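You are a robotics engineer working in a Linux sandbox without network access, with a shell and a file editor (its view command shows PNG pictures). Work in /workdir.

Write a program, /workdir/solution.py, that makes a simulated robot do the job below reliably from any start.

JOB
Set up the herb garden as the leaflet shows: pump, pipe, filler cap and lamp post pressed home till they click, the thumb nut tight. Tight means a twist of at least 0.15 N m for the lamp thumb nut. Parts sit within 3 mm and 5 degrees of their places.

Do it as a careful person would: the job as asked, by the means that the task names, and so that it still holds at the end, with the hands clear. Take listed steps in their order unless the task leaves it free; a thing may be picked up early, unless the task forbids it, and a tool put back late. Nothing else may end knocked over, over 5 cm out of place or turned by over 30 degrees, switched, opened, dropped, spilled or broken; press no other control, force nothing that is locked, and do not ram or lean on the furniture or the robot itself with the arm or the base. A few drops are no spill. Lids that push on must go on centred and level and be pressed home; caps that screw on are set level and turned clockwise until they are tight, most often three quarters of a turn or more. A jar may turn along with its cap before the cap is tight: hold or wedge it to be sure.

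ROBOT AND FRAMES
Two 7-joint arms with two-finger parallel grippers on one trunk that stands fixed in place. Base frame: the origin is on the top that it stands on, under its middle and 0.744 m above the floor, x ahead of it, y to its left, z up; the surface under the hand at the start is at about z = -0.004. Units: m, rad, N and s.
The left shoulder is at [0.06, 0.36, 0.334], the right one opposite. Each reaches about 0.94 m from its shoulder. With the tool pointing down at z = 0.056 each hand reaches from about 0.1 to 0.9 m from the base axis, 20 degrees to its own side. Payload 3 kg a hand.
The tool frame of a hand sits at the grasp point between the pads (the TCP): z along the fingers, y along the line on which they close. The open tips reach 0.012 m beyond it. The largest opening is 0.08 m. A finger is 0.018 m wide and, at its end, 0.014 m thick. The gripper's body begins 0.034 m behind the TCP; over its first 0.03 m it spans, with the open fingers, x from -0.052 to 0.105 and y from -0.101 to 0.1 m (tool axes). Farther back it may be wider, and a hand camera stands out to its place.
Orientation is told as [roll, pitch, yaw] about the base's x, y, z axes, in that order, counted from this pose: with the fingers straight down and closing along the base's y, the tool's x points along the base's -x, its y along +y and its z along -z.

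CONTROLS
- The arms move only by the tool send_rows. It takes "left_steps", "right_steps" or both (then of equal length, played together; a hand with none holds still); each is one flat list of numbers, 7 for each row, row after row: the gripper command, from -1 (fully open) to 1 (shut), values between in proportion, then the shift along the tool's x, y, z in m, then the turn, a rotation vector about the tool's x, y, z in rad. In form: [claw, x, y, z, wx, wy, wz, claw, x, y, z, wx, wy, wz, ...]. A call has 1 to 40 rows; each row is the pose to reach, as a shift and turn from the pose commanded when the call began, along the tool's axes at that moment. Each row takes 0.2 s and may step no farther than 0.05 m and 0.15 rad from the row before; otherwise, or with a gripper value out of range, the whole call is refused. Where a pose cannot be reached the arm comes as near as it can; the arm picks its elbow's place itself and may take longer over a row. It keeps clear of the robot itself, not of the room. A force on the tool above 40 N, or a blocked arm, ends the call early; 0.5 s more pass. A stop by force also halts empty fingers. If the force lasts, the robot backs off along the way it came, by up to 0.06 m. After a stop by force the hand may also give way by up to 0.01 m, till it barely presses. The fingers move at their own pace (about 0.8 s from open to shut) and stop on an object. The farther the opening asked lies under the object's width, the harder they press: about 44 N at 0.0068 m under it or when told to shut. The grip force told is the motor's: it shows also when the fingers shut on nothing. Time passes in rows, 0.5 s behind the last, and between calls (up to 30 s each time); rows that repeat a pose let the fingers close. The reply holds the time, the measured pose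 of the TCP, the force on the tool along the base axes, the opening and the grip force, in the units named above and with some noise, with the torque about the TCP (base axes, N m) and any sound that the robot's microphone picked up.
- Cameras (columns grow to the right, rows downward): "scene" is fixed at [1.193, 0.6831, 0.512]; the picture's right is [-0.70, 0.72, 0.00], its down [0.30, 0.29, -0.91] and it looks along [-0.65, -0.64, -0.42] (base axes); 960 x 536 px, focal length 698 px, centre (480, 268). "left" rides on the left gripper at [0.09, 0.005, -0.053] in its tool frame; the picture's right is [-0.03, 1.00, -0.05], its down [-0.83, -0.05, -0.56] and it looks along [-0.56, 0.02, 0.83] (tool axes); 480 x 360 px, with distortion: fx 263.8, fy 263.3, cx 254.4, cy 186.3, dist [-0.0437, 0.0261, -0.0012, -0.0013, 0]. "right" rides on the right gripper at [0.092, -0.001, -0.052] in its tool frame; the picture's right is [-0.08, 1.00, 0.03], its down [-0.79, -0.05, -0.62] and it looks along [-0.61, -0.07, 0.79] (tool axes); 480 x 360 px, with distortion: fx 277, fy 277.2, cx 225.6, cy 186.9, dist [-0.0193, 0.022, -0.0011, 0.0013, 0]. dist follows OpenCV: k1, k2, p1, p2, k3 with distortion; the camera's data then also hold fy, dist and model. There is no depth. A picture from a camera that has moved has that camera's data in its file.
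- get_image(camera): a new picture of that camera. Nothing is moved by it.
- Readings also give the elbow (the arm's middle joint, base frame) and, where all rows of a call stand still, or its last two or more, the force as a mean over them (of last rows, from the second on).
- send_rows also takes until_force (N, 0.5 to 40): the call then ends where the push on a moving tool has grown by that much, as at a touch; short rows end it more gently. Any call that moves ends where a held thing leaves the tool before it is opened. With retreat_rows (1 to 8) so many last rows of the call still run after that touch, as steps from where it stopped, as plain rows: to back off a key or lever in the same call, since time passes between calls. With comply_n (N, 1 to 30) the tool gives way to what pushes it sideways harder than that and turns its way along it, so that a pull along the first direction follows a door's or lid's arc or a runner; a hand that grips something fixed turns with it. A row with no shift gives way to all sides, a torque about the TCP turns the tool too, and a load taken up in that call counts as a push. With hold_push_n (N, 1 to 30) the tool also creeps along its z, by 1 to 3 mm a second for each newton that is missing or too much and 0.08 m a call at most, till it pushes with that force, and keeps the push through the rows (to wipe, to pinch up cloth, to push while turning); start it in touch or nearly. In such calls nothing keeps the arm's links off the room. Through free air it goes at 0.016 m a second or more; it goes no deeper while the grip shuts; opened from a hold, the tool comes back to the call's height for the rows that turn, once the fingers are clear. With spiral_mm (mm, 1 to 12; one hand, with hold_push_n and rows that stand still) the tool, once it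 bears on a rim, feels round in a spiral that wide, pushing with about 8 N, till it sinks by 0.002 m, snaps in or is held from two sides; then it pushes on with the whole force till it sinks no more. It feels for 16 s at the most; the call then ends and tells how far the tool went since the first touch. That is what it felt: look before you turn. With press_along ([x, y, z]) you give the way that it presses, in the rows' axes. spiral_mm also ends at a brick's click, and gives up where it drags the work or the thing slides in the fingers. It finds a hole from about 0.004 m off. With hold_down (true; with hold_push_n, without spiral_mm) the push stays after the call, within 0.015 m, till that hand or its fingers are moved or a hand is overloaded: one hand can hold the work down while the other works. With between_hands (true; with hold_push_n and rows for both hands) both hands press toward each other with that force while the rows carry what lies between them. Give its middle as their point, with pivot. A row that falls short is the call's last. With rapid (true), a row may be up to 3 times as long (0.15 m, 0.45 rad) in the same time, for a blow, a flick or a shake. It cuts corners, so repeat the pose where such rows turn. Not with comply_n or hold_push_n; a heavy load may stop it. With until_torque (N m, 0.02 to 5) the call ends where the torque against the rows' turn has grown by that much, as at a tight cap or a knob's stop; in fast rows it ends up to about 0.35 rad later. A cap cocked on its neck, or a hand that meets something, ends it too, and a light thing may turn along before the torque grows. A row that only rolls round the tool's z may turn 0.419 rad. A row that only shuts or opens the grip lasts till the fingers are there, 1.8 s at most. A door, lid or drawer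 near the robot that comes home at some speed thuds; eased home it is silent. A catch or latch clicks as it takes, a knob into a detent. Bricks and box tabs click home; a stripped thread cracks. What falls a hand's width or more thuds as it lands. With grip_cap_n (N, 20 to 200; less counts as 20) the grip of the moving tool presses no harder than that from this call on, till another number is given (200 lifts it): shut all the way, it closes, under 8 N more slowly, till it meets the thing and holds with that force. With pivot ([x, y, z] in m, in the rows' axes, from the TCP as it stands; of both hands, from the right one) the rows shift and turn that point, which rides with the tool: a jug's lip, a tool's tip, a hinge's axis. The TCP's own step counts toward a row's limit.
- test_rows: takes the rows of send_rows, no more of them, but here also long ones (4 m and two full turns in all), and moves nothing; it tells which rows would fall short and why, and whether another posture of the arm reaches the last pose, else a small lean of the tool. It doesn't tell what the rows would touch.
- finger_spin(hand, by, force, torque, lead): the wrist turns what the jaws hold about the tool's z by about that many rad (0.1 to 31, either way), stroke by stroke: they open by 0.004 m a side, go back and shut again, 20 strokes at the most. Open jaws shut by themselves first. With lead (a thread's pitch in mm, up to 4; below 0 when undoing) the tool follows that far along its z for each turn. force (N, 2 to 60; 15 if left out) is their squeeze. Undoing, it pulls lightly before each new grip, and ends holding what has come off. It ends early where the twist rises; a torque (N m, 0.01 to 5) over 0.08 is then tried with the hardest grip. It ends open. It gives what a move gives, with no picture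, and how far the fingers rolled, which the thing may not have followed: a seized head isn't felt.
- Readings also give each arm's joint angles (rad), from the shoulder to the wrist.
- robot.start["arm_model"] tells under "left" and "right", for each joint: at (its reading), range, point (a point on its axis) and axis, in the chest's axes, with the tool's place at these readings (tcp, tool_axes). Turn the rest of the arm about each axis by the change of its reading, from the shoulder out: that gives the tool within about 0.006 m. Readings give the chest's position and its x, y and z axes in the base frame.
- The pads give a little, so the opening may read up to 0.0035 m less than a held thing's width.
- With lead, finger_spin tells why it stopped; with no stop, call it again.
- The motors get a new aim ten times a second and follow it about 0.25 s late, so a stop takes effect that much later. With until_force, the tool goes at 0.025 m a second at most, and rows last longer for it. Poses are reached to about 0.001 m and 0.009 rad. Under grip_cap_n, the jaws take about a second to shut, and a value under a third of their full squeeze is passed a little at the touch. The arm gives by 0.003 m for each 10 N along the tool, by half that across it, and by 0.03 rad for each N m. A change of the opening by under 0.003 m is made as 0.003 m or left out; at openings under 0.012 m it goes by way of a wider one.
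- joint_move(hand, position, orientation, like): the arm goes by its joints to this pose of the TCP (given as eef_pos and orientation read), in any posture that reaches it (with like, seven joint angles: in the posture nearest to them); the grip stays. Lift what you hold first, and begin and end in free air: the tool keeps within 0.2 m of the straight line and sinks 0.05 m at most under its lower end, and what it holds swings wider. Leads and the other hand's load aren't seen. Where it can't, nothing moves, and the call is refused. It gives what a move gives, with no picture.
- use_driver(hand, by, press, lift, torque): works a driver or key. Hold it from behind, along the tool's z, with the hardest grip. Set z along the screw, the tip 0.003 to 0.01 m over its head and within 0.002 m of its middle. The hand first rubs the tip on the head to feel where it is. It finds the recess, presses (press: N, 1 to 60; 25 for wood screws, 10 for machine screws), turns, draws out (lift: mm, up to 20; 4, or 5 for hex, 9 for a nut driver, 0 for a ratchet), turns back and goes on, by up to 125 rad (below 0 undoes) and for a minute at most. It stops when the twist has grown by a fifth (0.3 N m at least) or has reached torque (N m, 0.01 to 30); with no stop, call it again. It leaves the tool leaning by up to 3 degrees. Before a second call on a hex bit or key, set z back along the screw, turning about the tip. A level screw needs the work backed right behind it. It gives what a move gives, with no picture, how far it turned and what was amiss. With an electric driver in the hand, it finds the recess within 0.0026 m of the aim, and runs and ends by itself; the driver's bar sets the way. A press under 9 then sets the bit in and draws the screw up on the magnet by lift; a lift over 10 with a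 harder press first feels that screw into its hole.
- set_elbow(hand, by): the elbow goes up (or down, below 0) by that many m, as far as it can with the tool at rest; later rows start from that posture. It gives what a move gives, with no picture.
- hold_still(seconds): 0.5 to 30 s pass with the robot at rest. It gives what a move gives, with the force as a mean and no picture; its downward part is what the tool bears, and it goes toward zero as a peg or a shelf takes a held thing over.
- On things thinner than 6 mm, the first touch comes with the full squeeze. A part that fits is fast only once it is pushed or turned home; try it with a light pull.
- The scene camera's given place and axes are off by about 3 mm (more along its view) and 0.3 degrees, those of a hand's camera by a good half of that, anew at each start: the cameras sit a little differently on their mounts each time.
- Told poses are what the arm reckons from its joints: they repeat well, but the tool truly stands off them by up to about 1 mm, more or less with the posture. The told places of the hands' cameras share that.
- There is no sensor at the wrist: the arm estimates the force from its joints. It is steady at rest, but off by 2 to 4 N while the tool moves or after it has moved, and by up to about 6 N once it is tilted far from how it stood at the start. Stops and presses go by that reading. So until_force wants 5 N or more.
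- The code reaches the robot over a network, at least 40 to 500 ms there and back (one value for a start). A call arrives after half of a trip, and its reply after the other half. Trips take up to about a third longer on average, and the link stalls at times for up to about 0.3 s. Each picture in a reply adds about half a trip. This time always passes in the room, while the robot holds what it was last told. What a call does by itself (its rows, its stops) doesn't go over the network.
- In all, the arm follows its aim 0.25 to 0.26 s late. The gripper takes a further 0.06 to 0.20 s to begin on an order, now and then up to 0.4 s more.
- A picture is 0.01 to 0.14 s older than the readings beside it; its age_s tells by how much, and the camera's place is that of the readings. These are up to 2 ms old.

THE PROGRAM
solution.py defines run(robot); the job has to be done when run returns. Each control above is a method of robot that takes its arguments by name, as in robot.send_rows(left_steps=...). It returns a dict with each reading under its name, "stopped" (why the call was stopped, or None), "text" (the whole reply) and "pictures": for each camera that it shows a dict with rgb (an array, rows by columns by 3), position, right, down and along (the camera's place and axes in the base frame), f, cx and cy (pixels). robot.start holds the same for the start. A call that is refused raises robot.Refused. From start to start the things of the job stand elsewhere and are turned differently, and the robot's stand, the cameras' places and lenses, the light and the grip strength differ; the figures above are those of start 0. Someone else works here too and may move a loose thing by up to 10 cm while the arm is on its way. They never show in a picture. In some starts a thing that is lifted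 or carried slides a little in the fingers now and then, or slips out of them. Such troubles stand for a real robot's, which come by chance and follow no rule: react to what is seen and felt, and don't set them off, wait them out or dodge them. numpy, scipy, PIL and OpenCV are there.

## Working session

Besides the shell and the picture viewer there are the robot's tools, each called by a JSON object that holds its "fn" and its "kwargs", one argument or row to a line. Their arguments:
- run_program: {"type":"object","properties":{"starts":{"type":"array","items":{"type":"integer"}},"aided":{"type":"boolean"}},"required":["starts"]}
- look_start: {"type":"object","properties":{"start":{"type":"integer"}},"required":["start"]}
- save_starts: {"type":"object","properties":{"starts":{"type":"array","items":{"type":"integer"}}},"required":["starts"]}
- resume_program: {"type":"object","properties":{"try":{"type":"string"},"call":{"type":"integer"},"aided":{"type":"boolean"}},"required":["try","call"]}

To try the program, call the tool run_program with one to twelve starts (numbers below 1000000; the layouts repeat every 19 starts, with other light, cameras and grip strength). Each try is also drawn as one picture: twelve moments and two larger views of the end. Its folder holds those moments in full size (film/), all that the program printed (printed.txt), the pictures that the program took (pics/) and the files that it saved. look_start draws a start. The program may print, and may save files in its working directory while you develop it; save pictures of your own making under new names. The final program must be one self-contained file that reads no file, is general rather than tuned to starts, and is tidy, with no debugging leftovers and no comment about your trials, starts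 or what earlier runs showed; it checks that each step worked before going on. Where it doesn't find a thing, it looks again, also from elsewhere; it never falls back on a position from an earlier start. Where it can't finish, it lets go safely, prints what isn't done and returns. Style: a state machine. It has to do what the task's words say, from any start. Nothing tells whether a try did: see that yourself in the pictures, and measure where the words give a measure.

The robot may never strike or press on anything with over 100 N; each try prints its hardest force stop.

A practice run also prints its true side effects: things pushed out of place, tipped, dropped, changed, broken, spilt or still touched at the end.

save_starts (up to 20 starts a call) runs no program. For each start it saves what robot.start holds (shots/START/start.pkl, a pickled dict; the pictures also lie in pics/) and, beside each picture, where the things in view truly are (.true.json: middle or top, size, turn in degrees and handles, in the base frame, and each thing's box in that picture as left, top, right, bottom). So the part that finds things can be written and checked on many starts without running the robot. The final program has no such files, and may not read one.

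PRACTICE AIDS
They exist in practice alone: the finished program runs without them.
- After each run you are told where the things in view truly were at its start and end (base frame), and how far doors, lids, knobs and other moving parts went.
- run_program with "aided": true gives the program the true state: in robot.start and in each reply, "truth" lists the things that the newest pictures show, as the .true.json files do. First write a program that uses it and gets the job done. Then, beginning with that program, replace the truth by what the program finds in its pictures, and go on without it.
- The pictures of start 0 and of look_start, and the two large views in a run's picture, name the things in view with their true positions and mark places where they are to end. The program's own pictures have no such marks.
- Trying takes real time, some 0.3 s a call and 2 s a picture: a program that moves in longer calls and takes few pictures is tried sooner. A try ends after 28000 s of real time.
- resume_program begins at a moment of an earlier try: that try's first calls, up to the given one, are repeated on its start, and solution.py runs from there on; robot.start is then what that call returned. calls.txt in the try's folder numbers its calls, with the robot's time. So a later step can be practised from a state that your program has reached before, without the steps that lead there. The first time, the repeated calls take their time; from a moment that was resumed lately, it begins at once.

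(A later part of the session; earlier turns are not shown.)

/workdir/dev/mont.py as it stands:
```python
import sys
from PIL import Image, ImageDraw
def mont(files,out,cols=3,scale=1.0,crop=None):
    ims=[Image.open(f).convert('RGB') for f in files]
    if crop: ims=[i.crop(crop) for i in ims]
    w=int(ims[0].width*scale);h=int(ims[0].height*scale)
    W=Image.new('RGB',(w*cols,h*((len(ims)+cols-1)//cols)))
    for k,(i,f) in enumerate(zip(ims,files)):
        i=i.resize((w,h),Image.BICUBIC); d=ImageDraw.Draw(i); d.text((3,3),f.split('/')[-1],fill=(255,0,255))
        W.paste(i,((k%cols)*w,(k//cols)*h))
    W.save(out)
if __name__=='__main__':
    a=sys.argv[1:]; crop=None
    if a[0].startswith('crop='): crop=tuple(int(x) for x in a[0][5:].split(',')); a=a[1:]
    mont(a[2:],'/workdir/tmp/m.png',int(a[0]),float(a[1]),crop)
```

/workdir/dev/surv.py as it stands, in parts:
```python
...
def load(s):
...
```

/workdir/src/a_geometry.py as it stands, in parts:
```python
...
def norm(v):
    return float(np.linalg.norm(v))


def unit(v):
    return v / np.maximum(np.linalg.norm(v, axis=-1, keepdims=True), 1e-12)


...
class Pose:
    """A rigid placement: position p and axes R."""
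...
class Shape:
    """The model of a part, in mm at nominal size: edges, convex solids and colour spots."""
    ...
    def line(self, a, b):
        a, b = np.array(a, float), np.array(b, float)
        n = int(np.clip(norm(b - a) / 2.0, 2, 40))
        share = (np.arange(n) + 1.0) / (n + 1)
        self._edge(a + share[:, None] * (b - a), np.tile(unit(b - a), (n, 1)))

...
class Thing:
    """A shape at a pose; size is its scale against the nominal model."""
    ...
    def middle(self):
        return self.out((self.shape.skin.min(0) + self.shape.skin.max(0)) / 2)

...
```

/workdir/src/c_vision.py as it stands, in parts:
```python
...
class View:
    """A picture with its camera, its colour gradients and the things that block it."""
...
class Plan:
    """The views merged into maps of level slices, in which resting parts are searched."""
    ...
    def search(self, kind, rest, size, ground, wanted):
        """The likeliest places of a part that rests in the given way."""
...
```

```bash
cd /workdir && cat src/c_vision.py dev/surv.py dev/env.py dev/base.py dev/e3.py
```

```text
# --------------------------------------------------------------------------
# Pictures and model fitting
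# --------------------------------------------------------------------------

class View:
    """A picture with its camera, its colour gradients and the things that block it."""

    def __init__(self, picture):
        self.rgb = np.ascontiguousarray(picture["rgb"], np.uint8)
        self.pose = camera_pose(picture)
        self.focal = np.array([picture["f"], picture.get("fy", picture["f"])], float)
        self.centre = np.array([picture["cx"], picture["cy"]], float)
        self.dist = np.array(picture.get("dist", np.zeros(5)), float)
        self.blockers = []
        self.white = np.ones(3, np.float32)
        self._colours = {}
        smooth = cv2.GaussianBlur(self.rgb.astype(np.float32), (0, 0), 0.7)
        self.gx = cv2.Scharr(smooth, cv2.CV_32F, 1, 0) / 32
        self.gy = cv2.Scharr(smooth, cv2.CV_32F, 0, 1) / 32

    def project(self, points):
        local = self.pose.into(points)
        depth = np.maximum(local[..., 2], 1e-3)
        x, y = np.clip(local[..., 0] / depth, -2, 2), np.clip(local[..., 1] / depth, -2, 2)
        k1, k2, p1, p2, k3 = self.dist
        r2 = x * x + y * y
        radial = 1 + np.minimum(r2, 2) * (k1 + np.minimum(r2, 2) * (k2 + np.minimum(r2, 2) * k3))
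        u = x * radial + 2 * p1 * x * y + p2 * (r2 + 2 * x * x)
        v = y * radial + p1 * (r2 + 2 * y * y) + 2 * p2 * x * y
        return np.stack([u, v], -1) * self.focal + self.centre

    def inside(self, pixels, border=3):
        rows, columns = self.rgb.shape[:2]
        return ((pixels >= border) & (pixels <= (columns - 1 - border, rows - 1 - border))).all(-1)

    def sees(self, points, owner=None, others=()):
        """Which points are in the picture and not behind something."""
        seen = self.inside(self.project(points))
        eye = self.pose.p
        for thing in ([owner] if owner else []) + self.blockers + list(others):
            if not seen.any():
                break
            seen[seen] = ~thing.hides(eye, points[seen], -0.3 if thing is owner else 0.8)
        return seen

    def edges_of(self, thing, others=()):
        """The thing's visible edge samples: model points, pixels and unit normals."""
        local, tangents = thing.shape.outline(thing.into(self.pose.p))
        seen = self.sees(thing.out(local), thing, others)
        local, tangents = local[seen], tangents[seen]
        pixels = self.project(thing.out(local))
        along = unit(self.project(thing.out(local + 0.1 * tangents)) - pixels)
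        return local, pixels, np.c_[-along[:, 1], along[:, 0]]

    def edge_profile(self, pixels, normals, offsets):
        """Strength of the edges that run square to the normals, at offsets along them."""
        where = pixels[:, None] + offsets[None, :, None] * normals[:, None]
        gx, gy = sample(self.gx, where), sample(self.gy, where)
        nx, ny = normals[:, None, :1], normals[:, None, 1:]
        across = ((gx * nx + gy * ny) ** 2).mean(-1)
        along = ((gy * nx - gx * ny) ** 2).mean(-1)
        return np.sqrt(across), ramp(across / (across + along + 1e-6), 0.75, 0.93)

    def match_edges(self, pixels, normals, reach):
        """The offset of the best edge along each normal, and the trust in it."""
        step = 0.5
        offsets = np.arange(-reach - step, reach + 1.1 * step, step)
        strength, aligned = self.edge_profile(pixels, normals, offsets)
        before, here, after = strength[:, :-2], strength[:, 1:-1], strength[:, 2:]
        merit = ((here >= before) & (here > after)) * aligned[:, 1:-1] * here / (here + 14.0)
        best = (merit * np.exp(-0.5 * (offsets[1:-1] / reach) ** 2)).argmax(1)
        at = np.arange(len(pixels)), best
        bend = np.minimum(before[at] - 2 * here[at] + after[at], -1e-6)
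        fine = np.clip(0.5 * (before[at] - after[at]) / bend, -0.5, 0.5)
        return offsets[1:-1][best] + step * fine, merit[at] * (here[at] > 1.5)

    def colour(self, name):
        """How well each pixel fits a named colour, from 0 to 1."""
        if name not in self._colours:
            rgb = cv2.GaussianBlur(self.rgb, (0, 0), 1.0).astype(np.float32) / (255 * self.white)
            hue, saturation, value = cv2.split(cv2.cvtColor(rgb, cv2.COLOR_RGB2HSV))
            (centre, spread), (s0, s1), (v0, v1) = COLOURS[name]
            fit = ramp(np.abs(wrap(hue - centre, 360)), spread + 12, spread)
            fit *= ramp(saturation, s0 - 0.1, s0) * ramp(saturation, s1 + 0.12, s1)
            fit *= ramp(value, v0 - 0.12, v0) * ramp(value, v1 + 0.12, v1)
            self._colours[name] = fit.astype(np.float32)
        return self._colours[name]


def camera_pose(picture):
    u, _, vt = np.linalg.svd(np.array([picture["right"], picture["down"], picture["along"]]).T)
    return Pose(picture["position"], u @ vt)


def sample(image, where):
    return cv2.remap(image, where.astype(np.float32), None, cv2.INTER_LINEAR,
                     borderMode=cv2.BORDER_REPLICATE)


def fit(thing, views, spread, reach=6 * MM, others=(), frame=None):
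    """Moves a thing till its edges lie on those in the views.

    spread: how far it may be off along and about the axes of frame, and in size.
    """
    frame = frame or Pose(thing.middle)
    stiffness = 1 / np.maximum(np.array(spread, float), 1e-7) ** 2
    state, moved = np.zeros(7), thing
    for stage in range(7):
        rows, gaps, trusts, widths = [], [], [], []
        for view in views:
            local, pixels, normals = view.edges_of(moved, others)
            if len(local) < 4:
                continue
            points = moved.out(local)
            width = max(2.0, reach * 0.62 ** stage * view.focal[0] / norm(points.mean(0) - view.pose.p))
            gap, trust = view.match_edges(pixels, normals, width)
            slope = np.stack([((view.project(points + 1e-5 * axis) - pixels) * normals).sum(1)
                              for axis in frame.R.T], 1) * 1e5
            arm = frame.into(points) - state[:3]
            stretch = (slope * ((points - moved.pose.p) @ frame.R)).sum(1)
            rows.append(np.c_[slope, np.cross(arm, slope), stretch])
            gaps.append(gap)
            trusts.append(trust)
            widths.append(np.full(len(gap), width))
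        if not rows:
            break
        rows, gaps, trusts, widths = map(np.concatenate, (rows, gaps, trusts, widths))
        step = np.zeros(7)
        for tightness in (1.5, 3, 4):
            weight = trusts / (1 + (tightness * (gaps - rows @ step) / widths) ** 2)
            step = np.linalg.solve(rows.T @ (rows * weight[:, None]) + np.diag(stiffness),
                                   rows.T @ (weight * gaps) - stiffness * state)
        state += step
        moved = thing.at(thing.pose.turned(rot(frame.R @ state[3:6]), frame.p)
                         .shifted(frame.R @ state[:3]))
        moved.size = thing.size * (1 + state[6])
    moved.score = evidence(moved, views, others)
    return moved


def evidence(thing, views, others=()):
    """How well the views bear out a thing's edges and colours, from 0 to 1."""
    edges, colours = [np.zeros(6)], []
    for view in views:
        _, pixels, normals = view.edges_of(thing, others)
        if len(pixels):
            gap, trust = view.match_edges(pixels, normals, 2.0)
            edges.append(ramp(trust, 0.05, 0.35) * np.exp(-0.5 * (gap / 1.1) ** 2))
        for name, local in thing.shape.spots:
            spots = thing.out(local)
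            spots = spots[view.sees(spots, thing, others)]
            if len(spots):
                colours.append(sample(view.colour(name), view.project(spots)[None])[0])
    colour = np.concatenate(colours).mean() if colours else 0.5
    return float(np.concatenate(edges).mean() * ramp(colour, 0.05, 0.7))


def resting(kind, rest, size, x, y, ground, yaw):
    thing = Thing(kind, Pose((x, y, 0), rot(EZ * yaw) @ rest), size)
    return thing.at(thing.pose.shifted(EZ * (ground - thing.skin()[:, 2].min())))


class Plan:
    """The views merged into maps of level slices, in which resting parts are searched."""

    CELL = 1.5 * MM
    SLICE = 4 * MM

    def __init__(self, views, low, high):
        self.views, self.low = views, np.array(low, float)
        self.cells = tuple(8 * fft.next_fast_len(int(n / 8) + 1)
                           for n in (np.array(high) - self.low) / self.CELL)
        self._spectra = {}
        self._masks = []
        for view in views:
            mask = np.zeros(view.rgb.shape[:2], np.float32)
            mask[4:-4, 4:-4] = 1
            for blocker in view.blockers:
                for u, v in view.project(blocker.skin()):
                    cv2.circle(mask, (int(u), int(v)), 9, 0, -1)
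            self._masks.append(mask)

    def _slice(self, feature, level):
        """The mean over the views of a colour's fit, or of the edges' doubled direction."""
        nx, ny = self.cells
        xs, ys = (self.low[i] + (np.arange(-1, n // 8 + 1) * 8 + 3.5) * self.CELL
                  for i, n in enumerate(self.cells))
        grid = np.stack(np.meshgrid(xs, ys, [level * self.SLICE], indexing="ij"), -1)[:, :, 0]
        total, count = np.zeros((nx, ny), np.complex64), np.full((nx, ny), 0.4, np.float32)
        for view, mask in zip(self.views, self._masks):
            where = cv2.resize(view.project(grid).astype(np.float32), None, fx=8, fy=8)[8:-8, 8:-8]
            valid = sample(mask, where)
            j, i, w, h = cv2.boundingRect((valid > 0).astype(np.uint8))
            if min(w, h) < 4:
                continue
            window = np.s_[i:i + h, j:j + w]
            if feature == "edge":
                image = cv2.GaussianBlur(sample(view.rgb, where[window]).astype(np.float32), (0, 0), 1.0)
                gx, gy = cv2.Scharr(image, -1, 0, 1) / 32, cv2.Scharr(image, -1, 1, 0) / 32
                mean = np.full((1, 3), 1 / 3, np.float32)
                xx, yy, xy = (cv2.transform(a, mean) for a in (gx * gx, gy * gy, gx * gy))
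                value = (xx - yy + 2j * xy) / (xx + yy + 25)
            else:
                value = sample(view.colour(feature), where[window])
            total[window] += value * valid[window]
            count[window] += valid[window]
        return total / count

    def _spectrum(self, feature, level, stride):
        key = feature, level, stride
        if key not in self._spectra:
            nx, ny = self.cells
            field = self._slice(feature, level).reshape(nx // stride, stride, ny // stride, stride)
            self._spectra[key] = fft.fft2(field.mean((1, 3)))
        return self._spectra[key]

    def _response(self, marks, turn, stride):
        """The mean of the maps under weighted marks, for every place of the turned pattern."""
        shape = tuple(n // stride for n in self.cells)
        total, count = 0, 0
        for feature, points, weights in marks:
            cells = np.round((points @ turn.T)[:, :2] / (self.CELL * stride)).astype(int) % shape
            levels = np.round(points[:, 2] / self.SLICE).astype(int)
            for level in np.unique(levels):
                here = levels == level
                if here.mean() < 0.15:
                    continue
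                pattern = np.zeros(shape, np.complex64)
                np.add.at(pattern, tuple(cells[here].T), weights[here])
                total = total + self._spectrum(feature, level, stride) * fft.fft2(pattern).conj()
                count += here.sum()
        return np.maximum(fft.ifft2(total).real / count, 0) if count else np.ones(shape)

    def search(self, kind, rest, size, ground, wanted):
        """The likeliest places of a part that rests in the given way."""
        model = resting(kind, rest, size, 0, 0, ground, 0)
        model = model.at(model.pose.shifted(-model.middle * (1, 1, 0)))
        eye = model.into([0, 0, 0.45])
        local, tangents = model.shape.outline(eye)
        tangents = tangents @ model.pose.R.T
        keep = ~model.shape.hides(eye, local, -0.1) & (np.abs(tangents[:, 2]) < 0.6)
        points, tangents = model.out(local[keep]), tangents[keep]
        normals = -np.exp(2j * np.arctan2(tangents[:, 1], tangents[:, 0]))
        spots = [(name, model.out(p[~model.shape.hides(eye, p, -0.1)])) for name, p in model.shape.spots]
        spots = [(name, p, np.ones(len(p))) for name, p in spots if len(p)]
        radius = np.hypot(points[:, 0], points[:, 1]).max()
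        stride = 2 if radius > 0.06 else 1
        period = SYMMETRY.get(kind, 0) if abs(rest[2, 2]) > 0.9 else 2 * math.pi
        steps = max(1, int(period * radius / (3.5 * MM * stride)))
        best, best_yaw = 0, 0
        for yaw in np.arange(steps) * period / steps:
            turn = rot(EZ * yaw)
            score = self._response([("edge", points, normals * np.exp(2j * yaw))], turn, stride)
            score *= self._response(spots, turn, stride)
            best_yaw = np.where(score > best, yaw, best_yaw)
            best = np.maximum(score, best)
        best = np.ascontiguousarray(best, np.float32)
        found = []
        for _ in range(wanted):
            i, j = np.unravel_index(best.argmax(), best.shape)
            x, y = self.low + (np.array([i, j]) * stride + (stride - 1) / 2) * self.CELL
            thing = model.at(Pose((x, y, 0), rot(EZ * best_yaw[i, j])) @ model.pose)
            thing.score = float(best[i, j])
            found.append(thing)
            cv2.circle(best, (int(j), int(i)), 8, 0, -1)
        return found


import sys; sys.path.insert(0,'/workdir/dev')
from env import *
def toolpose(r,side): return Pose(r[side+'_eef_pos'],Rotation.from_euler('xyz',r[side+'_orientation']).as_matrix()@FINGERS_DOWN)
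def calib(pics,mount):
    mean=View({**pics[0],'rgb':np.mean([p['rgb'] for p in pics],0)}); mean.pose=mount
    sh=fingers_shape(0.08); sh.solids=[]
    best=max((fit(Thing('f',Pose(d),1,sh),[mean],[.003]*3+[0]*4,3*MM) for d in [np.zeros(3)]+[g*2.5*MM*e for e in np.eye(3) for g in(-1,1)]),key=lambda t:t.score)
    sp=np.vstack([p for _,p in sh.spots]); wh=np.median(sample(mean.rgb.astype(np.float32),mean.project(best.out(sp))[None])[0],0)
    return best,mean,(wh/wh.mean()).astype(np.float32)
def load(s):
    D=pickle.load(open(f'/workdir/runs/00{5 if s<12 else 6}_start{s}/views.pkl','rb')); st=D['start']; views=[]; info={}
    for k in SIDES:
        mount=toolpose(st,k).inv()@camera_pose(st['pictures'][k])
        pics=[st['pictures'][k]]+[v['pic'] for v in D['views'] if v['side']==k]
        b,mean,wh=calib(pics,mount); info[k]=(b,mean,wh)
        for p in pics:
            v=View(p); tool=v.pose@mount.inv(); v.pose=tool@mount.shifted(-b.pose.p); v.blockers=[Thing('f',tool,1,fingers_shape(.08))]; v.white=wh; views.append(v)
    return views,st,info
if __name__=='__main__':
    ims=[]
    for s in range(19):
        views,st,info=load(s)
        print(s,*[f"{(-b.pose.p*1e3).round(2)} {b.score:.2f} {wh.round(2)}" for b,m,wh in info.values()])
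        if s<6:
            for b,m,wh in info.values(): ims.append(draw(m,[b],2)[480:])
    sheet(ims,2)
import glob,pickle,sys,json,time
from PIL import Image
for _f in sorted(glob.glob('/workdir/src/*.py')):
    exec(compile(open(_f).read(),_f,'exec'),globals())
np.set_printoptions(precision=4,suppress=True,linewidth=160)
def draw(view,things,k=3,crop=None,others=(),size=None):
    im=cv2.resize(view.rgb,None,fx=k,fy=k,interpolation=cv2.INTER_CUBIC); allp=[]
    for t in things:
        l,p,n=view.edges_of(t,[o for o in others if o is not t]); allp.append(p)
        for q in p: cv2.circle(im,tuple(np.round(((q+.5)*k-.5)*4).astype(int).tolist()),4,(255,0,255),-1,cv2.LINE_AA,2)
    if size:
        p=np.vstack(allp); c=((p.min(0)+p.max(0))/2*k) if len(p) else np.array([240,180])*k
        if crop is not None: c=view.project(np.array(crop))*k
        im=cv2.getRectSubPix(im,size,(float(int(c[0]))+.5,float(int(c[1]))+.5))
    return im
def sheet(ims,cols,out='/workdir/tmp/m.png'):
    h=max(i.shape[0] for i in ims);w=max(i.shape[1] for i in ims)
    W=np.zeros((h*((len(ims)+cols-1)//cols),w*cols,3),np.uint8)
    for k,i in enumerate(ims): W[(k//cols)*h:(k//cols)*h+i.shape[0],(k%cols)*w:(k%cols)*w+i.shape[1]]=i
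    Image.fromarray(W).save(out)
import math, time, pickle, os
import numpy as np, cv2
from scipy.spatial.transform import Rotation as Rot
R0 = np.diag([-1.0, 1.0, -1.0])
def rv(v): return Rot.from_rotvec(v).as_matrix()
def logr(R): return Rot.from_matrix(R).as_rotvec()
def rz(a): return rv([0,0,a])
def ori2R(o): return Rot.from_euler('xyz', o).as_matrix() @ R0
def R2ori(R): return Rot.from_matrix(R @ R0.T).as_euler('xyz')
def down(yaw=0., pitch=0.): return rz(yaw) @ rv([0,pitch,0]) @ R0
class Cam:
    def __init__(s, d):
        s.rgb = np.asarray(d['rgb']) if 'rgb' in d else None
        s.p = np.array(d['position'],float)
        R = np.array([d['right'], d['down'], d['along']],float).T
        u,_,vt=np.linalg.svd(R); s.R=u@vt
        s.K = np.array([[d['f'],0,d['cx']],[0,d.get('fy',d['f']),d['cy']],[0,0,1.]])
        s.dist = np.array(d.get('dist',[0]*5),float)
    def proj(s, P):
        P=np.asarray(P,float); Q=(P.reshape(-1,3)-s.p)@s.R
        uv,_=cv2.projectPoints(Q,np.zeros(3),np.zeros(3),s.K,s.dist)
        return uv.reshape(P.shape[:-1]+(2,))
    def ray(s, uv):
        uv=np.asarray(uv,float)
        n=cv2.undistortPoints(uv.reshape(-1,1,2),s.K,s.dist).reshape(-1,2)
        return (np.c_[n,np.ones(len(n))]@s.R.T).reshape(uv.shape[:-1]+(3,))
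    def on_z(s, uv, z):
        r=s.ray(uv); return s.p+r*((z-s.p[2])/r[...,2:3])
class Kin:
    def __init__(s, m, chest_p, chest_ax):
        C=np.array(chest_ax,float).T; c=np.array(chest_p,float)
        s.q0=np.array(m['at']); s.lim=np.array(m['range'])
        s.pt=np.array(m['point'])@C.T+c; s.ax=np.array(m['axis'])@C.T
        s.ax/=np.linalg.norm(s.ax,axis=1)[:,None]
        s.tcp=C@np.array(m['tcp'])+c; s.R=C@np.array(m['tool_axes']).T
    def fk(s,q):
        R=np.eye(3); t=np.zeros(3); P=[];A=[]
        for i in range(7):
            p=R@s.pt[i]+t; a=R@s.ax[i]; P.append(p);A.append(a)
            Q=rv(a*(q[i]-s.q0[i])); R=Q@R; t=Q@(t-p)+p
        return R@s.tcp+t, R@s.R, np.array(P), np.array(A)
class Arm:
    def __init__(s, robot, side):
        s.robot=robot; s.side=side; s.take(robot.start); s.claw=1-2*min(s.w,0.08)/0.08
        if s.r[side+'_grip_force']>3: s.claw=1
        s.cp=s.p.copy(); s.cR=s.R.copy()
    def take(s,r):
        s.r=r; k=s.side+'_'
        s.p=np.array(r[k+'eef_pos']); s.R=ori2R(r[k+'orientation']); s.w=r[k+'gripper_width']
        s.F=np.array(r[k+'contact_force']); s.q=np.array(r[k+'joint angles'])
    def move(s,p=None,R=None,claw=None,step=0.04,turn=0.13,hold=0,**kw):
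        p=s.cp if p is None else np.array(p,float); R=s.cR if R is None else R
        if claw is not None: s.claw=claw
        d=s.cR.T@(p-s.cp); w=logr(s.cR.T@R)
        n=max(1,int(np.ceil(max(np.linalg.norm(d)/step,np.linalg.norm(w)/turn))))
        n=min(n,40-hold)
        rows=[]
        for i in list(range(1,n+1))+[n]*hold:
            rows+=[float(s.claw)]+[float(x) for x in np.r_[d,w]*i/n]
        r=s.robot.send_rows(**{s.side+'_steps':rows},**kw); s.take(r)
        if r['stopped'] or np.linalg.norm(s.p-p)>0.006: s.cp=s.p.copy(); s.cR=s.R.copy()
        else: s.cp=p.copy(); s.cR=R.copy()
        return r
def move2(A,T,step=0.045,turn=0.14,hold=0,**kw):
    D={}
    for k,(p,R) in T.items():
        a=A[k]; D[k]=np.r_[a.cR.T@(np.array(p)-a.cp), logr(a.cR.T@R)]
    n=max(max(1,int(np.ceil(max(np.linalg.norm(d[:3])/step,np.linalg.norm(d[3:])/turn)))) for d in D.values())
    args={k+'_steps':[float(x) for i in list(range(1,n+1))+[n]*hold for x in np.r_[A[k].claw,d*i/n]] for k,d in D.items()}
    r=a.robot.send_rows(**args,**kw)
    for k,(p,R) in T.items():
        a=A[k]; a.take(r); p=np.array(p,float)
        if np.linalg.norm(a.p-p)>0.003: print(k,'n',n,'t',r['clock'],r['stopped'],'err',((a.p-p)*1000).round(1),(logr(a.R@R.T)*1000).round(0),a.F)
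        if r['stopped'] or np.linalg.norm(a.p-p)>0.006: a.cp=a.p.copy(); a.cR=a.R.copy()
        else: a.cp=p; a.cR=R
    return r
def run(robot):
    A={k:Arm(robot,k) for k in('left','right')}
    out=[]; t0=time.time()
    def snap(side,name):
        r=robot.get_image(camera=side); a=A.get(side,A['left'])
        out.append(dict(name=name,side=side,pic=r['pictures'][side],p=a.p,R=a.R,w=a.w))
    z=0.31
    for l,r in [((0.45,0.38),(0.48,-0.20)),((0.68,0.38),(0.68,-0.17)),((0.68,0.12),(0.68,-0.45)),((0.48,0.10),(0.42,-0.45))]:
        move2(A,{'left':(list(l)+[z],down(0,0.45 if l[0]<0.6 else 0.35)),'right':(list(r)+[z],down(0,0.45 if l[0]<0.6 else 0.35))},step=0.08,turn=0.25,rapid=True,hold=1)
        snap('left','survey'); snap('right','survey')
        if len(out)==4: snap('scene','scene')
    pickle.dump(dict(start=robot.start,views=out),open('views.pkl','wb'))
    print(time.time()-t0)
```

```bash
cd /workdir; cat shots/0/pics/*scene*.true.json | head -c 3500; ls shots/0 shots/0/pics runs/005_start3 runs/005_start3/*/ | head -60
```

```text
{"time_s": 0.0, "things": [{"name": "herb garden tank", "centre": [0.446, 0.039, 0.038], "size": [0.294, 0.166, 0.084], "yaw": -81.0, "tilt": 0, "foot_top_z": [-0.004, 0.08], "box": [418, 220, 625, 343]}, {"name": "planting deck", "centre": [0.511, -0.349, 0.015], "size": [0.279, 0.119, 0.03], "yaw": 2.0, "tilt": 0, "foot_top_z": [0.0, 0.03], "box": [249, 216, 410, 279]}, {"name": "net pot", "centre": [0.626, -0.209, 0.026], "size": [0.052, 0.05, 0.052], "yaw": -99.0, "tilt": 0, "foot_top_z": [0.0, 0.052], "box": [306, 255, 339, 293]}, {"name": "seed plug", "centre": [0.609, -0.155, 0.031], "corners": [[0.616, -0.169, 0.062], [0.625, -0.158, 0.062], [0.602, -0.14, 0.062], [0.593, -0.152, 0.062]], "top_z": 0.062, "box": [342,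 257, 361, 299]}, {"name": "sprouting dome", "centre": [0.636, -0.079, 0.02], "size": [0.049, 0.049, 0.039], "yaw": 59.0, "tilt": 0, "foot_top_z": [0.0, 0.039], "box": [352, 289, 386, 326]}, {"name": "net pot", "centre": [0.461, -0.246, 0.026], "size": [0.052, 0.05, 0.052], "yaw": -8.0, "tilt": 0, "foot_top_z": [0.0, 0.052], "box": [374, 223, 403, 255]}, {"name": "seed plug", "centre": [0.522, -0.172, 0.031], "corners": [[0.523, -0.188, 0.062], [0.535, -0.162, 0.062], [0.521, -0.155, 0.062], [0.509, -0.181, 0.062]], "top_z": 0.062, "box": [379, 239, 397, 279]}, {"name": "sprouting dome", "centre": [0.383, -0.234, 0.019], "size": [0.049, 0.049, 0.039], "yaw": 83.0, "tilt": 0, "foot_top_z": [0.0, 0.039], "box": [412, 221, 439, 242]}, {"name": "net pot", "centre": [0.56, -0.221, 0.026], "size": [0.052, 0.05, 0.052], "yaw": 150.0, "tilt": 0, "foot_top_z": [0.0, 0.052], "box": [336, 242, 368, 276]}, {"name": "seed plug", "centre": [0.48, -0.154, 0.031], "corners": [[0.482, -0.171, 0.062], [0.492, -0.144, 0.062], [0.479, -0.139, 0.062], [0.468, -0.165, 0.062]], "top_z": 0.062, "box": [405, 235, 422, 275]}, {"name": "sprouting dome", "centre": [0.642, -0.015, 0.02], "size": [0.049, 0.049, 0.039], "yaw": 128.0, "tilt": 0, "foot_top_z": [0.0, 0.039], "box": [376, 304, 411, 343]}, {"name": "net pot", "centre": [0.68, 0.13, 0.026], "size": [0.052, 0.05, 0.052], "yaw": -18.0, "tilt": 0, "foot_top_z": [0.0, 0.052], "box": [423, 342, 465, 392]}, {"name": "seed plug", "centre": [0.239, -0.25, 0.027], "corners": [[0.245, -0.265, 0.058], [0.255, -0.254, 0.058], [0.233, -0.235, 0.058], [0.224, -0.246, 0.058]], "top_z": 0.058, "box": [465, 193, 480, 222]}, {"name": "sprouting dome", "centre": [0.659, 0.055, 0.02], "size": [0.049, 0.049, 0.039], "yaw": -171.0, "tilt": 0, "foot_top_z": [0.0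, 0.039], "box": [398, 325, 435, 367]}, {"name": "water gauge", "centre": [0.684, 0.265, 0.039], "size": [0.026, 0.026, 0.078], "yaw": -168.0, "tilt": 0, "foot_top_z": [0.0, 0.078], "box": [512, 370, 536, 436]}, {"name": "grow lamp", "centre": [0.501, 0.406, 0.011], "size": [0.224, 0.148, 0.022], "yaw": 177.0, "tilt": 0, "foot_top_z": [0.0, 0.023], "box": [650, 369, 813, 488]}]}runs/005_start3:
calls.txt
film
film.png
pics
printed.txt
solution.py
views.pkl

runs/005_start3/film/:
00_0s.png
01_0s.png
02_5s.png
03_5s.png
04_5s.png
05_5s.png
06_10s.png
07_10s.png
08_10s.png
09_10s.png
10_10s.png
11_10s.png

runs/005_start3/pics/:
000_left.json
000_left.png
000_right.json
000_right.png
000_scene.json
000_scene.png
002_left.json
002_left.png
003_right.json
003_right.png
005_left.json
005_left.png
006_right.json
006_right.png
007_scene.json
007_scene.png
009_left.json
009_left.png
010_right.json
010_right.png
013_left.json
013_left.png
014_right.json
014_right.png

shots/0:
pics
start.pkl

shots/0/pics:
000_left.json
000_left.png
000_left.true.json
000_right.json
000_right.png
000_right.true.json
```

View /workdir/start0/pics/000_scene.png

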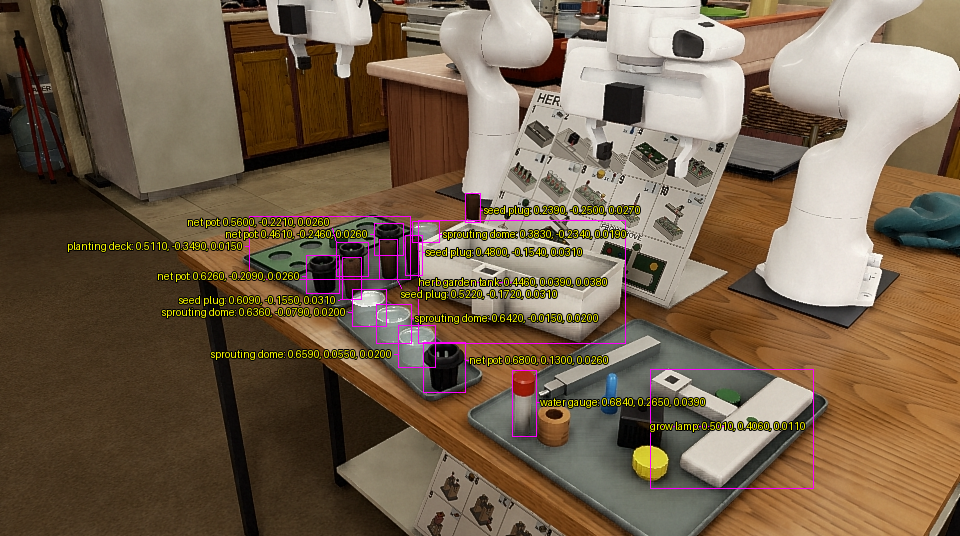

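```bash
cd /workdir && python3 - <<'E'
import re
s=open('dev/surv.py').read()
s=s.replace("""    best=max((fit(Thing('f',Pose(d),1,sh),[mean],[.003]*3+[0]*4,3*MM) for d in [np.zeros(3)]+[g*2.5*MM*e for e in np.eye(3) for g in(-1,1)]),key=lambda t:t.score)
""","""    best=None
    for d in sorted(itertools.product((0,-2.5*MM,2.5*MM,-5*MM,5*MM),repeat=3),key=norm):
        t=fit(Thing('f',Pose(d),1,sh),[mean],[.003]*3+[0]*4,3*MM)
        if best is None or t.score>best.score: best=t
        if best.score>0.72: break
""")
open('dev/surv.py','w').write(s)
E
cat > dev/det.py <<'E'
import sys; sys.path.insert(0,'/workdir/dev')
from surv import *
NAMES={'herb garden tank':'tank','planting deck':'deck','net pot':'pot','seed plug':'plug','sprouting dome':'dome','water gauge':'gauge','grow lamp':'lamp'}
def truth(s):
    out={}
    for c in('scene','left','right'):
        for t in json.load(open(f'/workdir/shots/{s}/pics/000_{c}.true.json'))['things']:
            out[(t['name'],tuple(t['centre']))]=t
    return list(out.values())
if __name__=='__main__':
    s=int(sys.argv[1]); t0=time.time(); views,st,info=load(s); print('load',time.time()-t0,[round(b.score,2) for b,_,_ in info.values()])
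    T=truth(s)
    for t in T: print(t['name'],t['centre'],t.get('size'),t.get('yaw'),t.get('tilt'))
    size=[t for t in T if 'tank' in t['name']][0]['size'][0]/0.28; ground=[t for t in T if 'deck' in t['name']][0]['foot_top_z'][0]
    P=Plan(views,(0.15,-0.72),(0.92,0.70)); print(P.cells)
    for kind in SHAPES:
        for rest in RESTS.get(kind,[UPRIGHT]):
            t0=time.time(); F=P.search(kind,rest,size,ground-(0.004 if kind=='tank' else 0),7 if kind in('pot','plug','dome') else 3)
            print(kind,round(time.time()-t0,1),[(f.middle[:2].round(3).tolist(),round(f.score,2)) for f in F])
E
python3 dev/det.py 11
```

```text
load 0.13055801391601562 [0.84, 0.82]
herb garden tank [0.482, -0.021, 0.038] [0.272, 0.154, 0.078] -86.0 0
planting deck [0.675, -0.367, 0.017] [0.259, 0.111, 0.028] 13.0 0
net pot [0.73, -0.077, 0.027] [0.048, 0.046, 0.048] 109.0 0
seed plug [0.706, -0.182, 0.032] None None None
sprouting dome [0.539, -0.299, 0.021] [0.046, 0.046, 0.037] 160.0 0
net pot [0.592, -0.246, 0.027] [0.048, 0.046, 0.048] -69.0 0
seed plug [0.615, 0.271, 0.032] None None None
sprouting dome [0.668, -0.246, 0.021] [0.046, 0.046, 0.037] -36.0 0
net pot [0.678, 0.061, 0.027] [0.048, 0.046, 0.048] -113.0 0
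seed plug [0.604, -0.192, 0.032] None None None
sprouting dome [0.712, -0.01, 0.021] [0.046, 0.046, 0.037] 36.0 0
net pot [0.761, -0.249, 0.027] [0.048, 0.046, 0.048] -91.0 0
seed plug [0.43, -0.215, 0.028] None None None
sprouting dome [0.666, 0.128, 0.021] [0.046, 0.046, 0.037] -79.0 0
water gauge [0.737, -0.157, 0.039] [0.024, 0.024, 0.072] 43.0 0
grow lamp [0.47, 0.357, 0.013] [0.207, 0.137, 0.021] -167.0 0
(528, 960)
tank 0.7 [([0.481, -0.02], 0.62), ([0.544, -0.077], 0.22), ([0.451, -0.023], 0.22)]
deck 0.5 [([0.673, -0.365], 0.45), ([0.733, -0.353], 0.18), ([0.616, -0.38], 0.15)]
lamp 0.7 [([0.466, 0.355], 0.56), ([0.445, 0.448], 0.18), ([0.49, 0.361], 0.15)]
post 0.5 [([0.532, 0.217], 0.6), ([0.499, 0.211], 0.39), ([0.556, 0.223], 0.32)]
post 0.5 [([0.406, -0.011], 0.35), ([0.409, -0.044], 0.34), ([0.529, 0.217], 0.34)]
pump 0.8 [([0.566, 0.334], 0.49), ([0.765, -0.246], 0.3), ([0.68, 0.064], 0.27)]
pump 1.1 [([0.567, 0.338], 0.42), ([0.77, -0.246], 0.31), ([0.758, -0.25], 0.29)]
pump 1.0 [([0.56, 0.338], 0.49), ([0.568, 0.328], 0.43), ([0.764, -0.25], 0.35)]
pipe 0.3 [([0.48, 0.246], 0.16), ([0.474, 0.261], 0.08), ([0.476, 0.273], 0.06)]
pipe 1.2 [([0.479, 0.258], 0.52), ([0.477, 0.27], 0.27), ([0.48, 0.246], 0.26)]
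pot 0.1 [([0.591, -0.246], 0.61), ([0.675, 0.06], 0.54), ([0.761, -0.249], 0.52), ([0.728, -0.078], 0.51), ([0.56, 0.328], 0.21), ([0.58, -0.252], 0.17), ([0.705, -0.182], 0.16)]
plug 0.1 [([0.603, -0.192], 0.54), ([0.614, 0.27], 0.53), ([0.705, -0.182], 0.53), ([0.429, -0.216], 0.38), ([0.736, -0.156], 0.23), ([0.292, -0.204], 0.16), ([0.868, -0.583], 0.13)]
dome 0.0 [([0.537, -0.298], 0.76), ([0.666, -0.244], 0.71), ([0.663, 0.126], 0.66), ([0.708, -0.01], 0.58), ([0.54, 0.416], 0.24), ([0.528, 0.413], 0.23), ([0.378, 0.383], 0.22)]
cap 0.1 [([0.622, 0.408], 0.66), ([0.646, 0.298], 0.13), ([0.616, 0.397], 0.12)]
gauge 0.2 [([0.736, -0.156], 0.39), ([0.724, -0.157], 0.06), ([0.284, -0.112], 0.02)]
nut 0.0 [([0.32, 0.275], 0.55), ([0.568, -0.43], 0.19), ([0.756, -0.313], 0.18)]
stand 0.2 [([0.642, 0.298], 0.73), ([0.62, 0.403], 0.16), ([0.92, -0.645], 0.11)]
```

```bash
cd /workdir && python3 dev/mont.py 4 1 runs/005_start0/pics/013_left.png runs/005_start0/pics/003_right.png runs/005_start5/pics/013_left.png runs/005_start5/pics/003_right.png runs/005_start6/pics/013_left.png runs/005_start6/pics/003_right.png runs/005_start11/pics/013_left.png runs/005_start11/pics/003_right.png; python3 - <<'E'
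import pickle
D=pickle.load(open('/workdir/runs/004_start0/views.pkl','rb'))
print([(v['name'],v['side']) for v in D])
import glob
print(glob.glob('/workdir/runs/00[23]*/*.pkl'), sorted(glob.glob('/workdir/runs/00[23]*/pics/*.png')))
E
```

```text
[('pump', 'left'), ('pump', 'left'), ('pump', 'left'), ('pump', 'left'), ('pipe', 'left'), ('pipe', 'left'), ('pipe', 'left'), ('pipe', 'left'), ('cap', 'left'), ('cap', 'left'), ('cap', 'left'), ('cap', 'left'), ('nut', 'left'), ('nut', 'left'), ('nut', 'left'), ('nut', 'left'), ('collar', 'left'), ('collar', 'left'), ('collar', 'left'), ('collar', 'left'), ('stud', 'left'), ('stud', 'left'), ('stud', 'left'), ('stud', 'left'), ('gauge', 'left'), ('gauge', 'left'), ('gauge', 'left'), ('gauge', 'left'), ('lamp', 'left'), ('lamp', 'left'), ('lamp', 'left'), ('lamp', 'left'), ('tank', 'left'), ('tank', 'left'), ('tank', 'left'), ('tank', 'left'), ('socket', 'left'), ('socket', 'left'), ('socket', 'left'), ('socket', 'left'), ('holder', 'left'), ('holder', 'left'), ('holder', 'left'), ('holder', 'left'), ('deck', 'right'), ('deck', 'right'), ('deck', 'right'), ('deck', 'right'), ('pot', 'right'), ('pot', 'right'), ('pot', 'right'), ('pot', 'right'), ('dome', 'right'), ('dome', 'right'), ('dome', 'right'), ('dome', 'right')]
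[] ['/workdir/runs/002_start0/pics/000_left.png', '/workdir/runs/002_start0/pics/000_right.png', '/workdir/runs/002_start0/pics/000_scene.png', '/workdir/runs/002_start0/pics/006_left.png', '/workdir/runs/002_start0/pics/009_left.png', '/workdir/runs/002_start0/pics/011_left.png', '/workdir/runs/002_start0/pics/013_left.png', '/workdir/runs/002_start0/pics/015_left.png', '/workdir/runs/002_start0/pics/018_left.png', '/workdir/runs/002_start0/pics/020_left.png', '/workdir/runs/002_start0/pics/022_left.png', '/workdir/runs/002_start0/pics/024_left.png', '/workdir/runs/002_start0/pics/027_left.png', '/workdir/runs/002_start0/pics/028_scene.png', '/workdir/runs/003_start0/pics/000_left.png', '/workdir/runs/003_start0/pics/000_right.png', '/workdir/runs/003_start0/pics/000_scene.png', '/workdir/runs/003_start0/pics/004_left.png']
```

View /workdir/tmp/m.png

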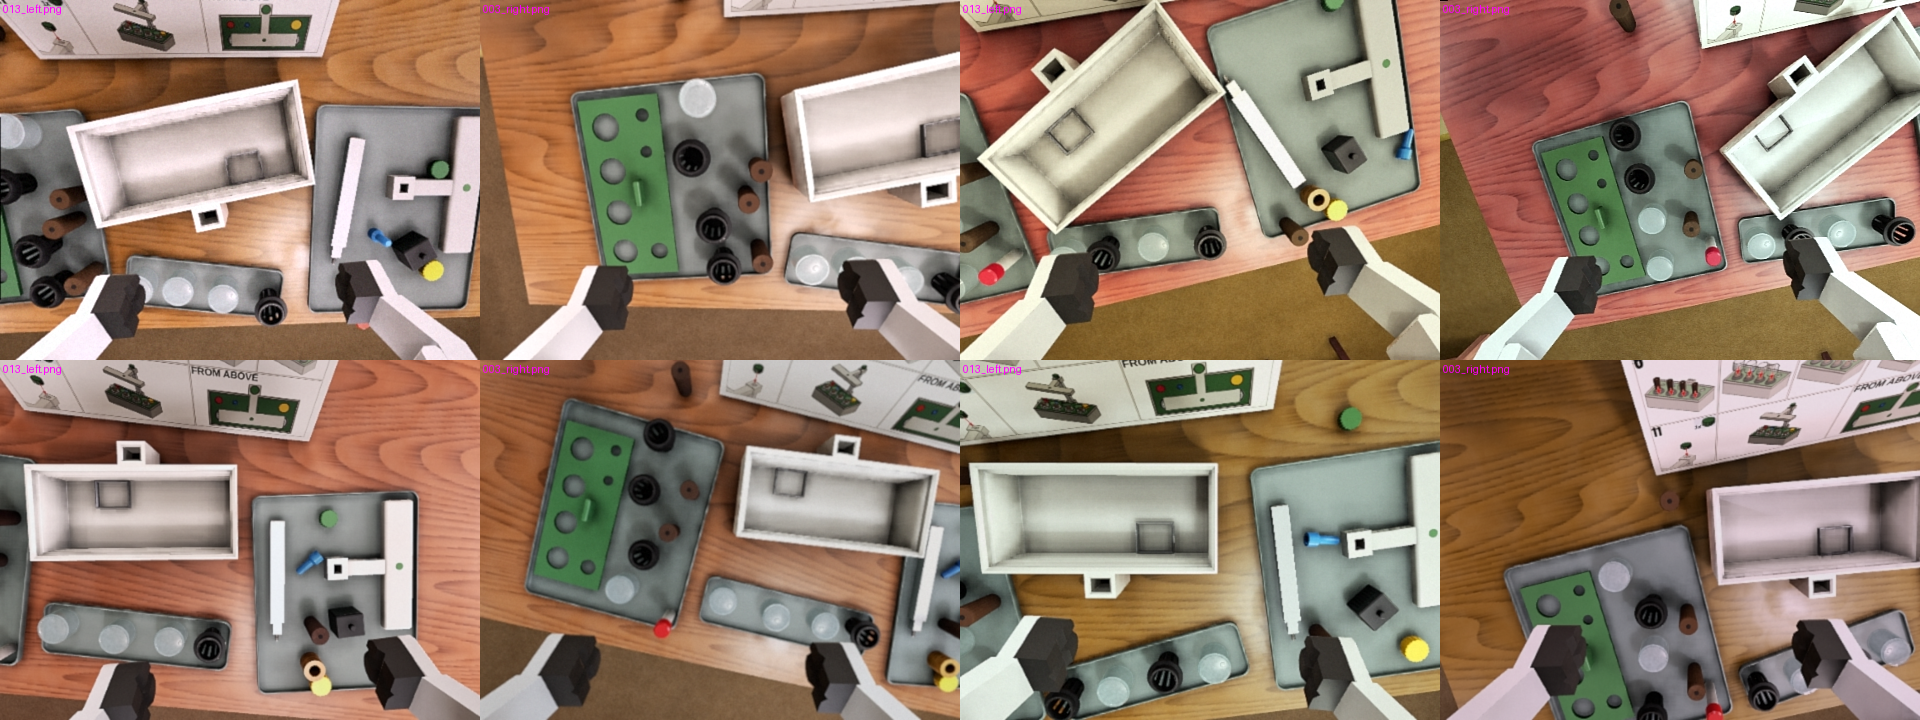

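```bash
cd /workdir && python3 dev/mont.py 4 1 runs/002_start0/pics/0{06,09,11,13,15,18,20,22,24,27}_left.png runs/003_start0/pics/004_left.png
```

```text
(no output)
```

View /workdir/tmp/m.png

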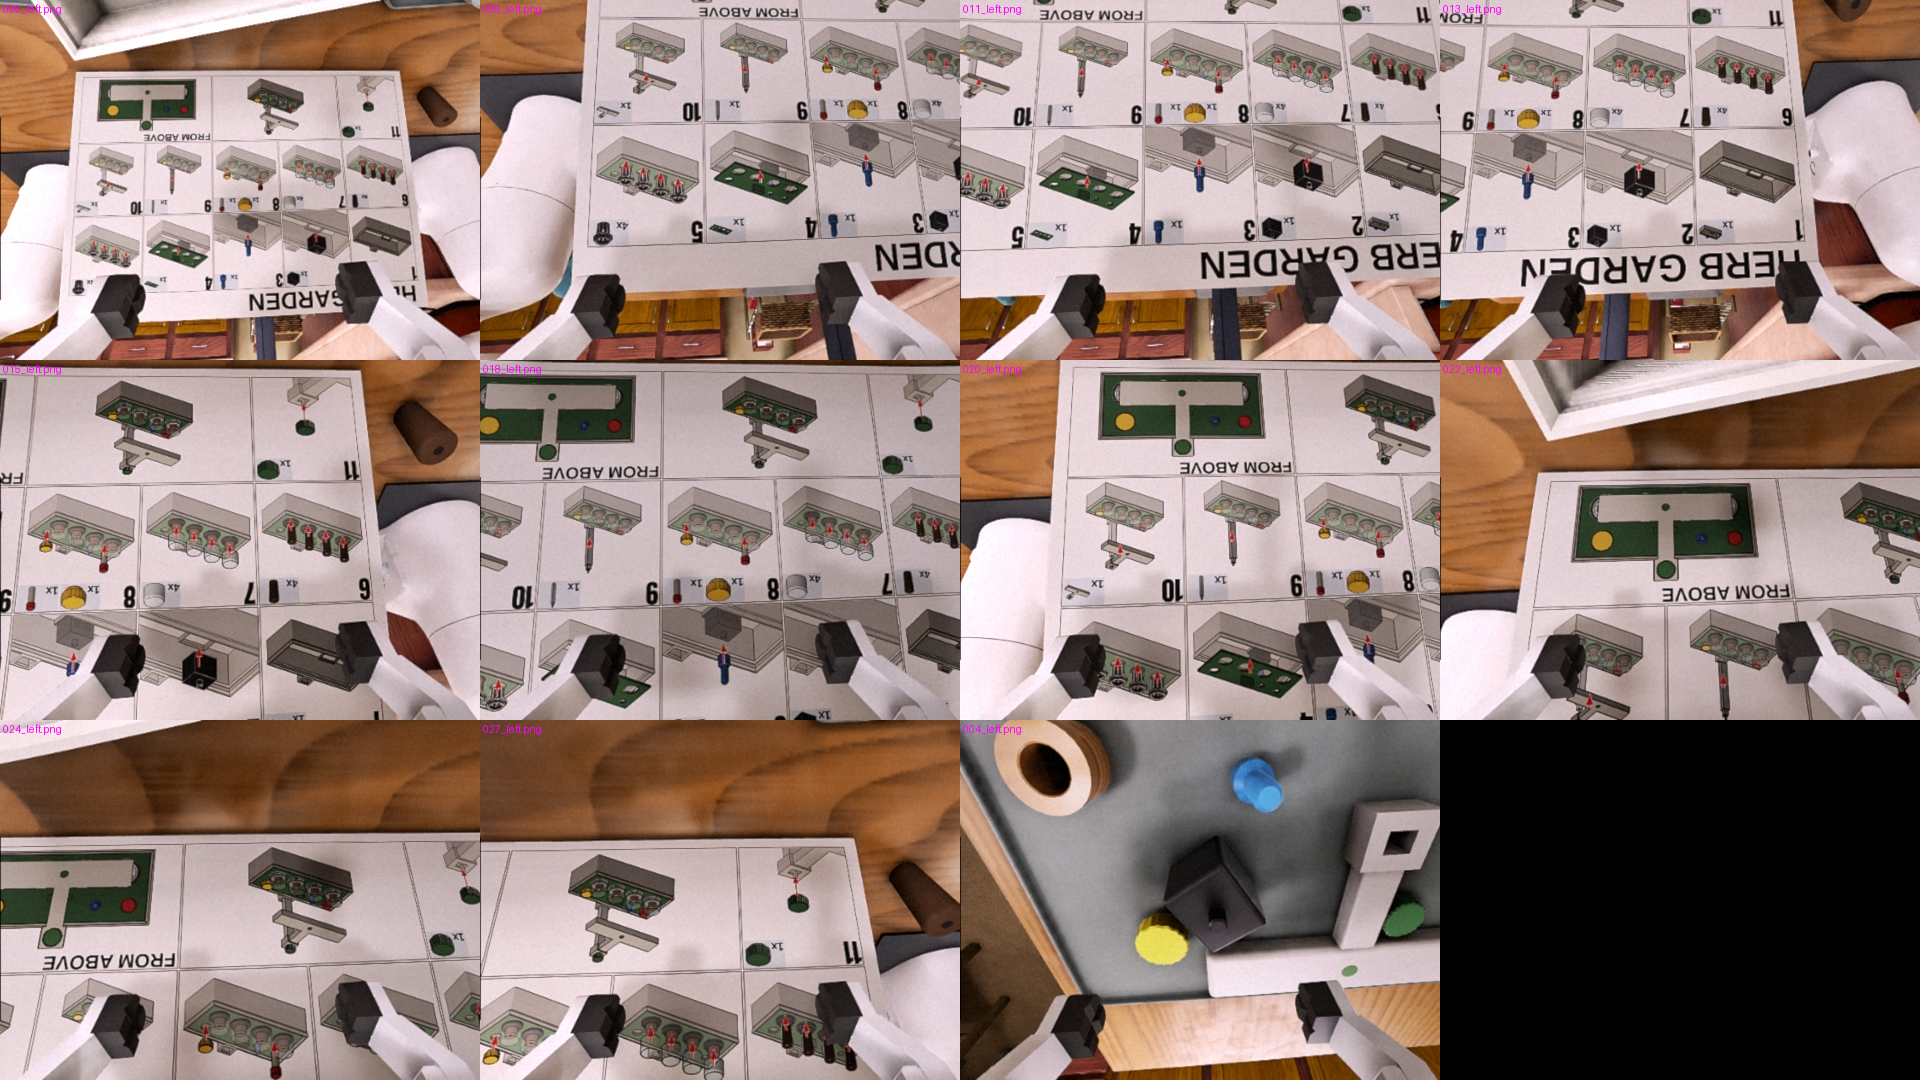

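```bash
cd /workdir && cat >> dev/env.py <<'E'
def loadpic(f):
    d=json.load(open(f[:-4]+'.json')); d['rgb']=np.array(Image.open(f).convert('RGB')); return d
def ray(v,uv):
    K=np.array([[v.focal[0],0,v.centre[0]],[0,v.focal[1],v.centre[1]],[0,0,1]])
    n=cv2.undistortPoints(np.array(uv,float).reshape(-1,1,2),K,v.dist).ravel()
    return unit(v.pose.R@np.r_[n,1])
def tri(obs):
    A=0;b=0
    for v,uv in obs:
        r=ray(v,uv); M=np.eye(3)-np.outer(r,r); A=A+M; b=b+M@v.pose.p
    return np.linalg.solve(A,b)
E
cat > tmp/t.py <<'E'
import sys; sys.path.insert(0,'/workdir/dev')
from env import *
V={n:View(loadpic(f'runs/002_start0/pics/{n:03d}_left.png')) for n in (6,9,11,13,15,18,20,22,24,27)}
a=tri([(V[6],(77,71)),(V[22],(98,113))]); b=tri([(V[6],(399,71)),(V[27],(374,118)),(V[15],(361,11))]); print(a,b,norm(a-b))
res=[]
for lean in np.arange(16,34,2.):
  for L in np.arange(270,330,4):
    for W in (392,396,400,404):
      s=Shape(); l=math.radians(lean); c=[(-W/2,0,2),(W/2,0,2),(W/2,L*math.sin(l),2+L*math.cos(l)),(-W/2,L*math.sin(l),2+L*math.cos(l))]
      for p,q in zip(c,c[1:]+c[:1]): s.line(p,q)
      if W!=400: continue
      t=Thing('leaflet',Pose(np.r_[((a+b)/2)[:2],-0.004],rot(EZ*math.atan2(*(a-b)[1::-1]))),1,s); s.skin=np.array(c,float)
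      f=fit(t,list(V.values()),[.01,.01,.002,0,0,.03,0.02],6*MM); res.append((f.score,lean,L,f.size,f.pose.p,f.pose.yaw))
for r in sorted(res,key=lambda r:-r[0])[:6]: print(r)
E
python3 tmp/t.py
```

```text
[ 0.2644  0.2586 -0.0541] [ 0.2743 -0.1957 -0.0062] 0.4569936092307839
(0.29009304602221914, np.float64(30.0), np.int64(298), np.float64(0.9949836004418218), array([ 0.275 ,  0.0262, -0.002 ]), 1.564167023921663)
(0.275739304803289, np.float64(28.0), np.int64(298), np.float64(0.9938854363020475), array([ 0.2728,  0.0277, -0.005 ]), 1.5736285008770088)
(0.2531865511084519, np.float64(28.0), np.int64(294), np.float64(0.9917619839562349), array([ 0.272 ,  0.0284, -0.0009]), 1.5793510925888248)
(0.24956911990428018, np.float64(26.0), np.int64(290), np.float64(0.9969279926532328), array([ 0.2724,  0.0257, -0.0008]), 1.5836447663116628)
(0.24571757291687446, np.float64(28.0), np.int64(326), np.float64(0.994213157258427), array([ 0.2729,  0.0279, -0.0053]), 1.5752264399933278)
(0.2450895055714459, np.float64(26.0), np.int64(294), np.float64(0.992751467565398), array([ 0.2721,  0.027 , -0.0031]), 1.5841992652015584)
```

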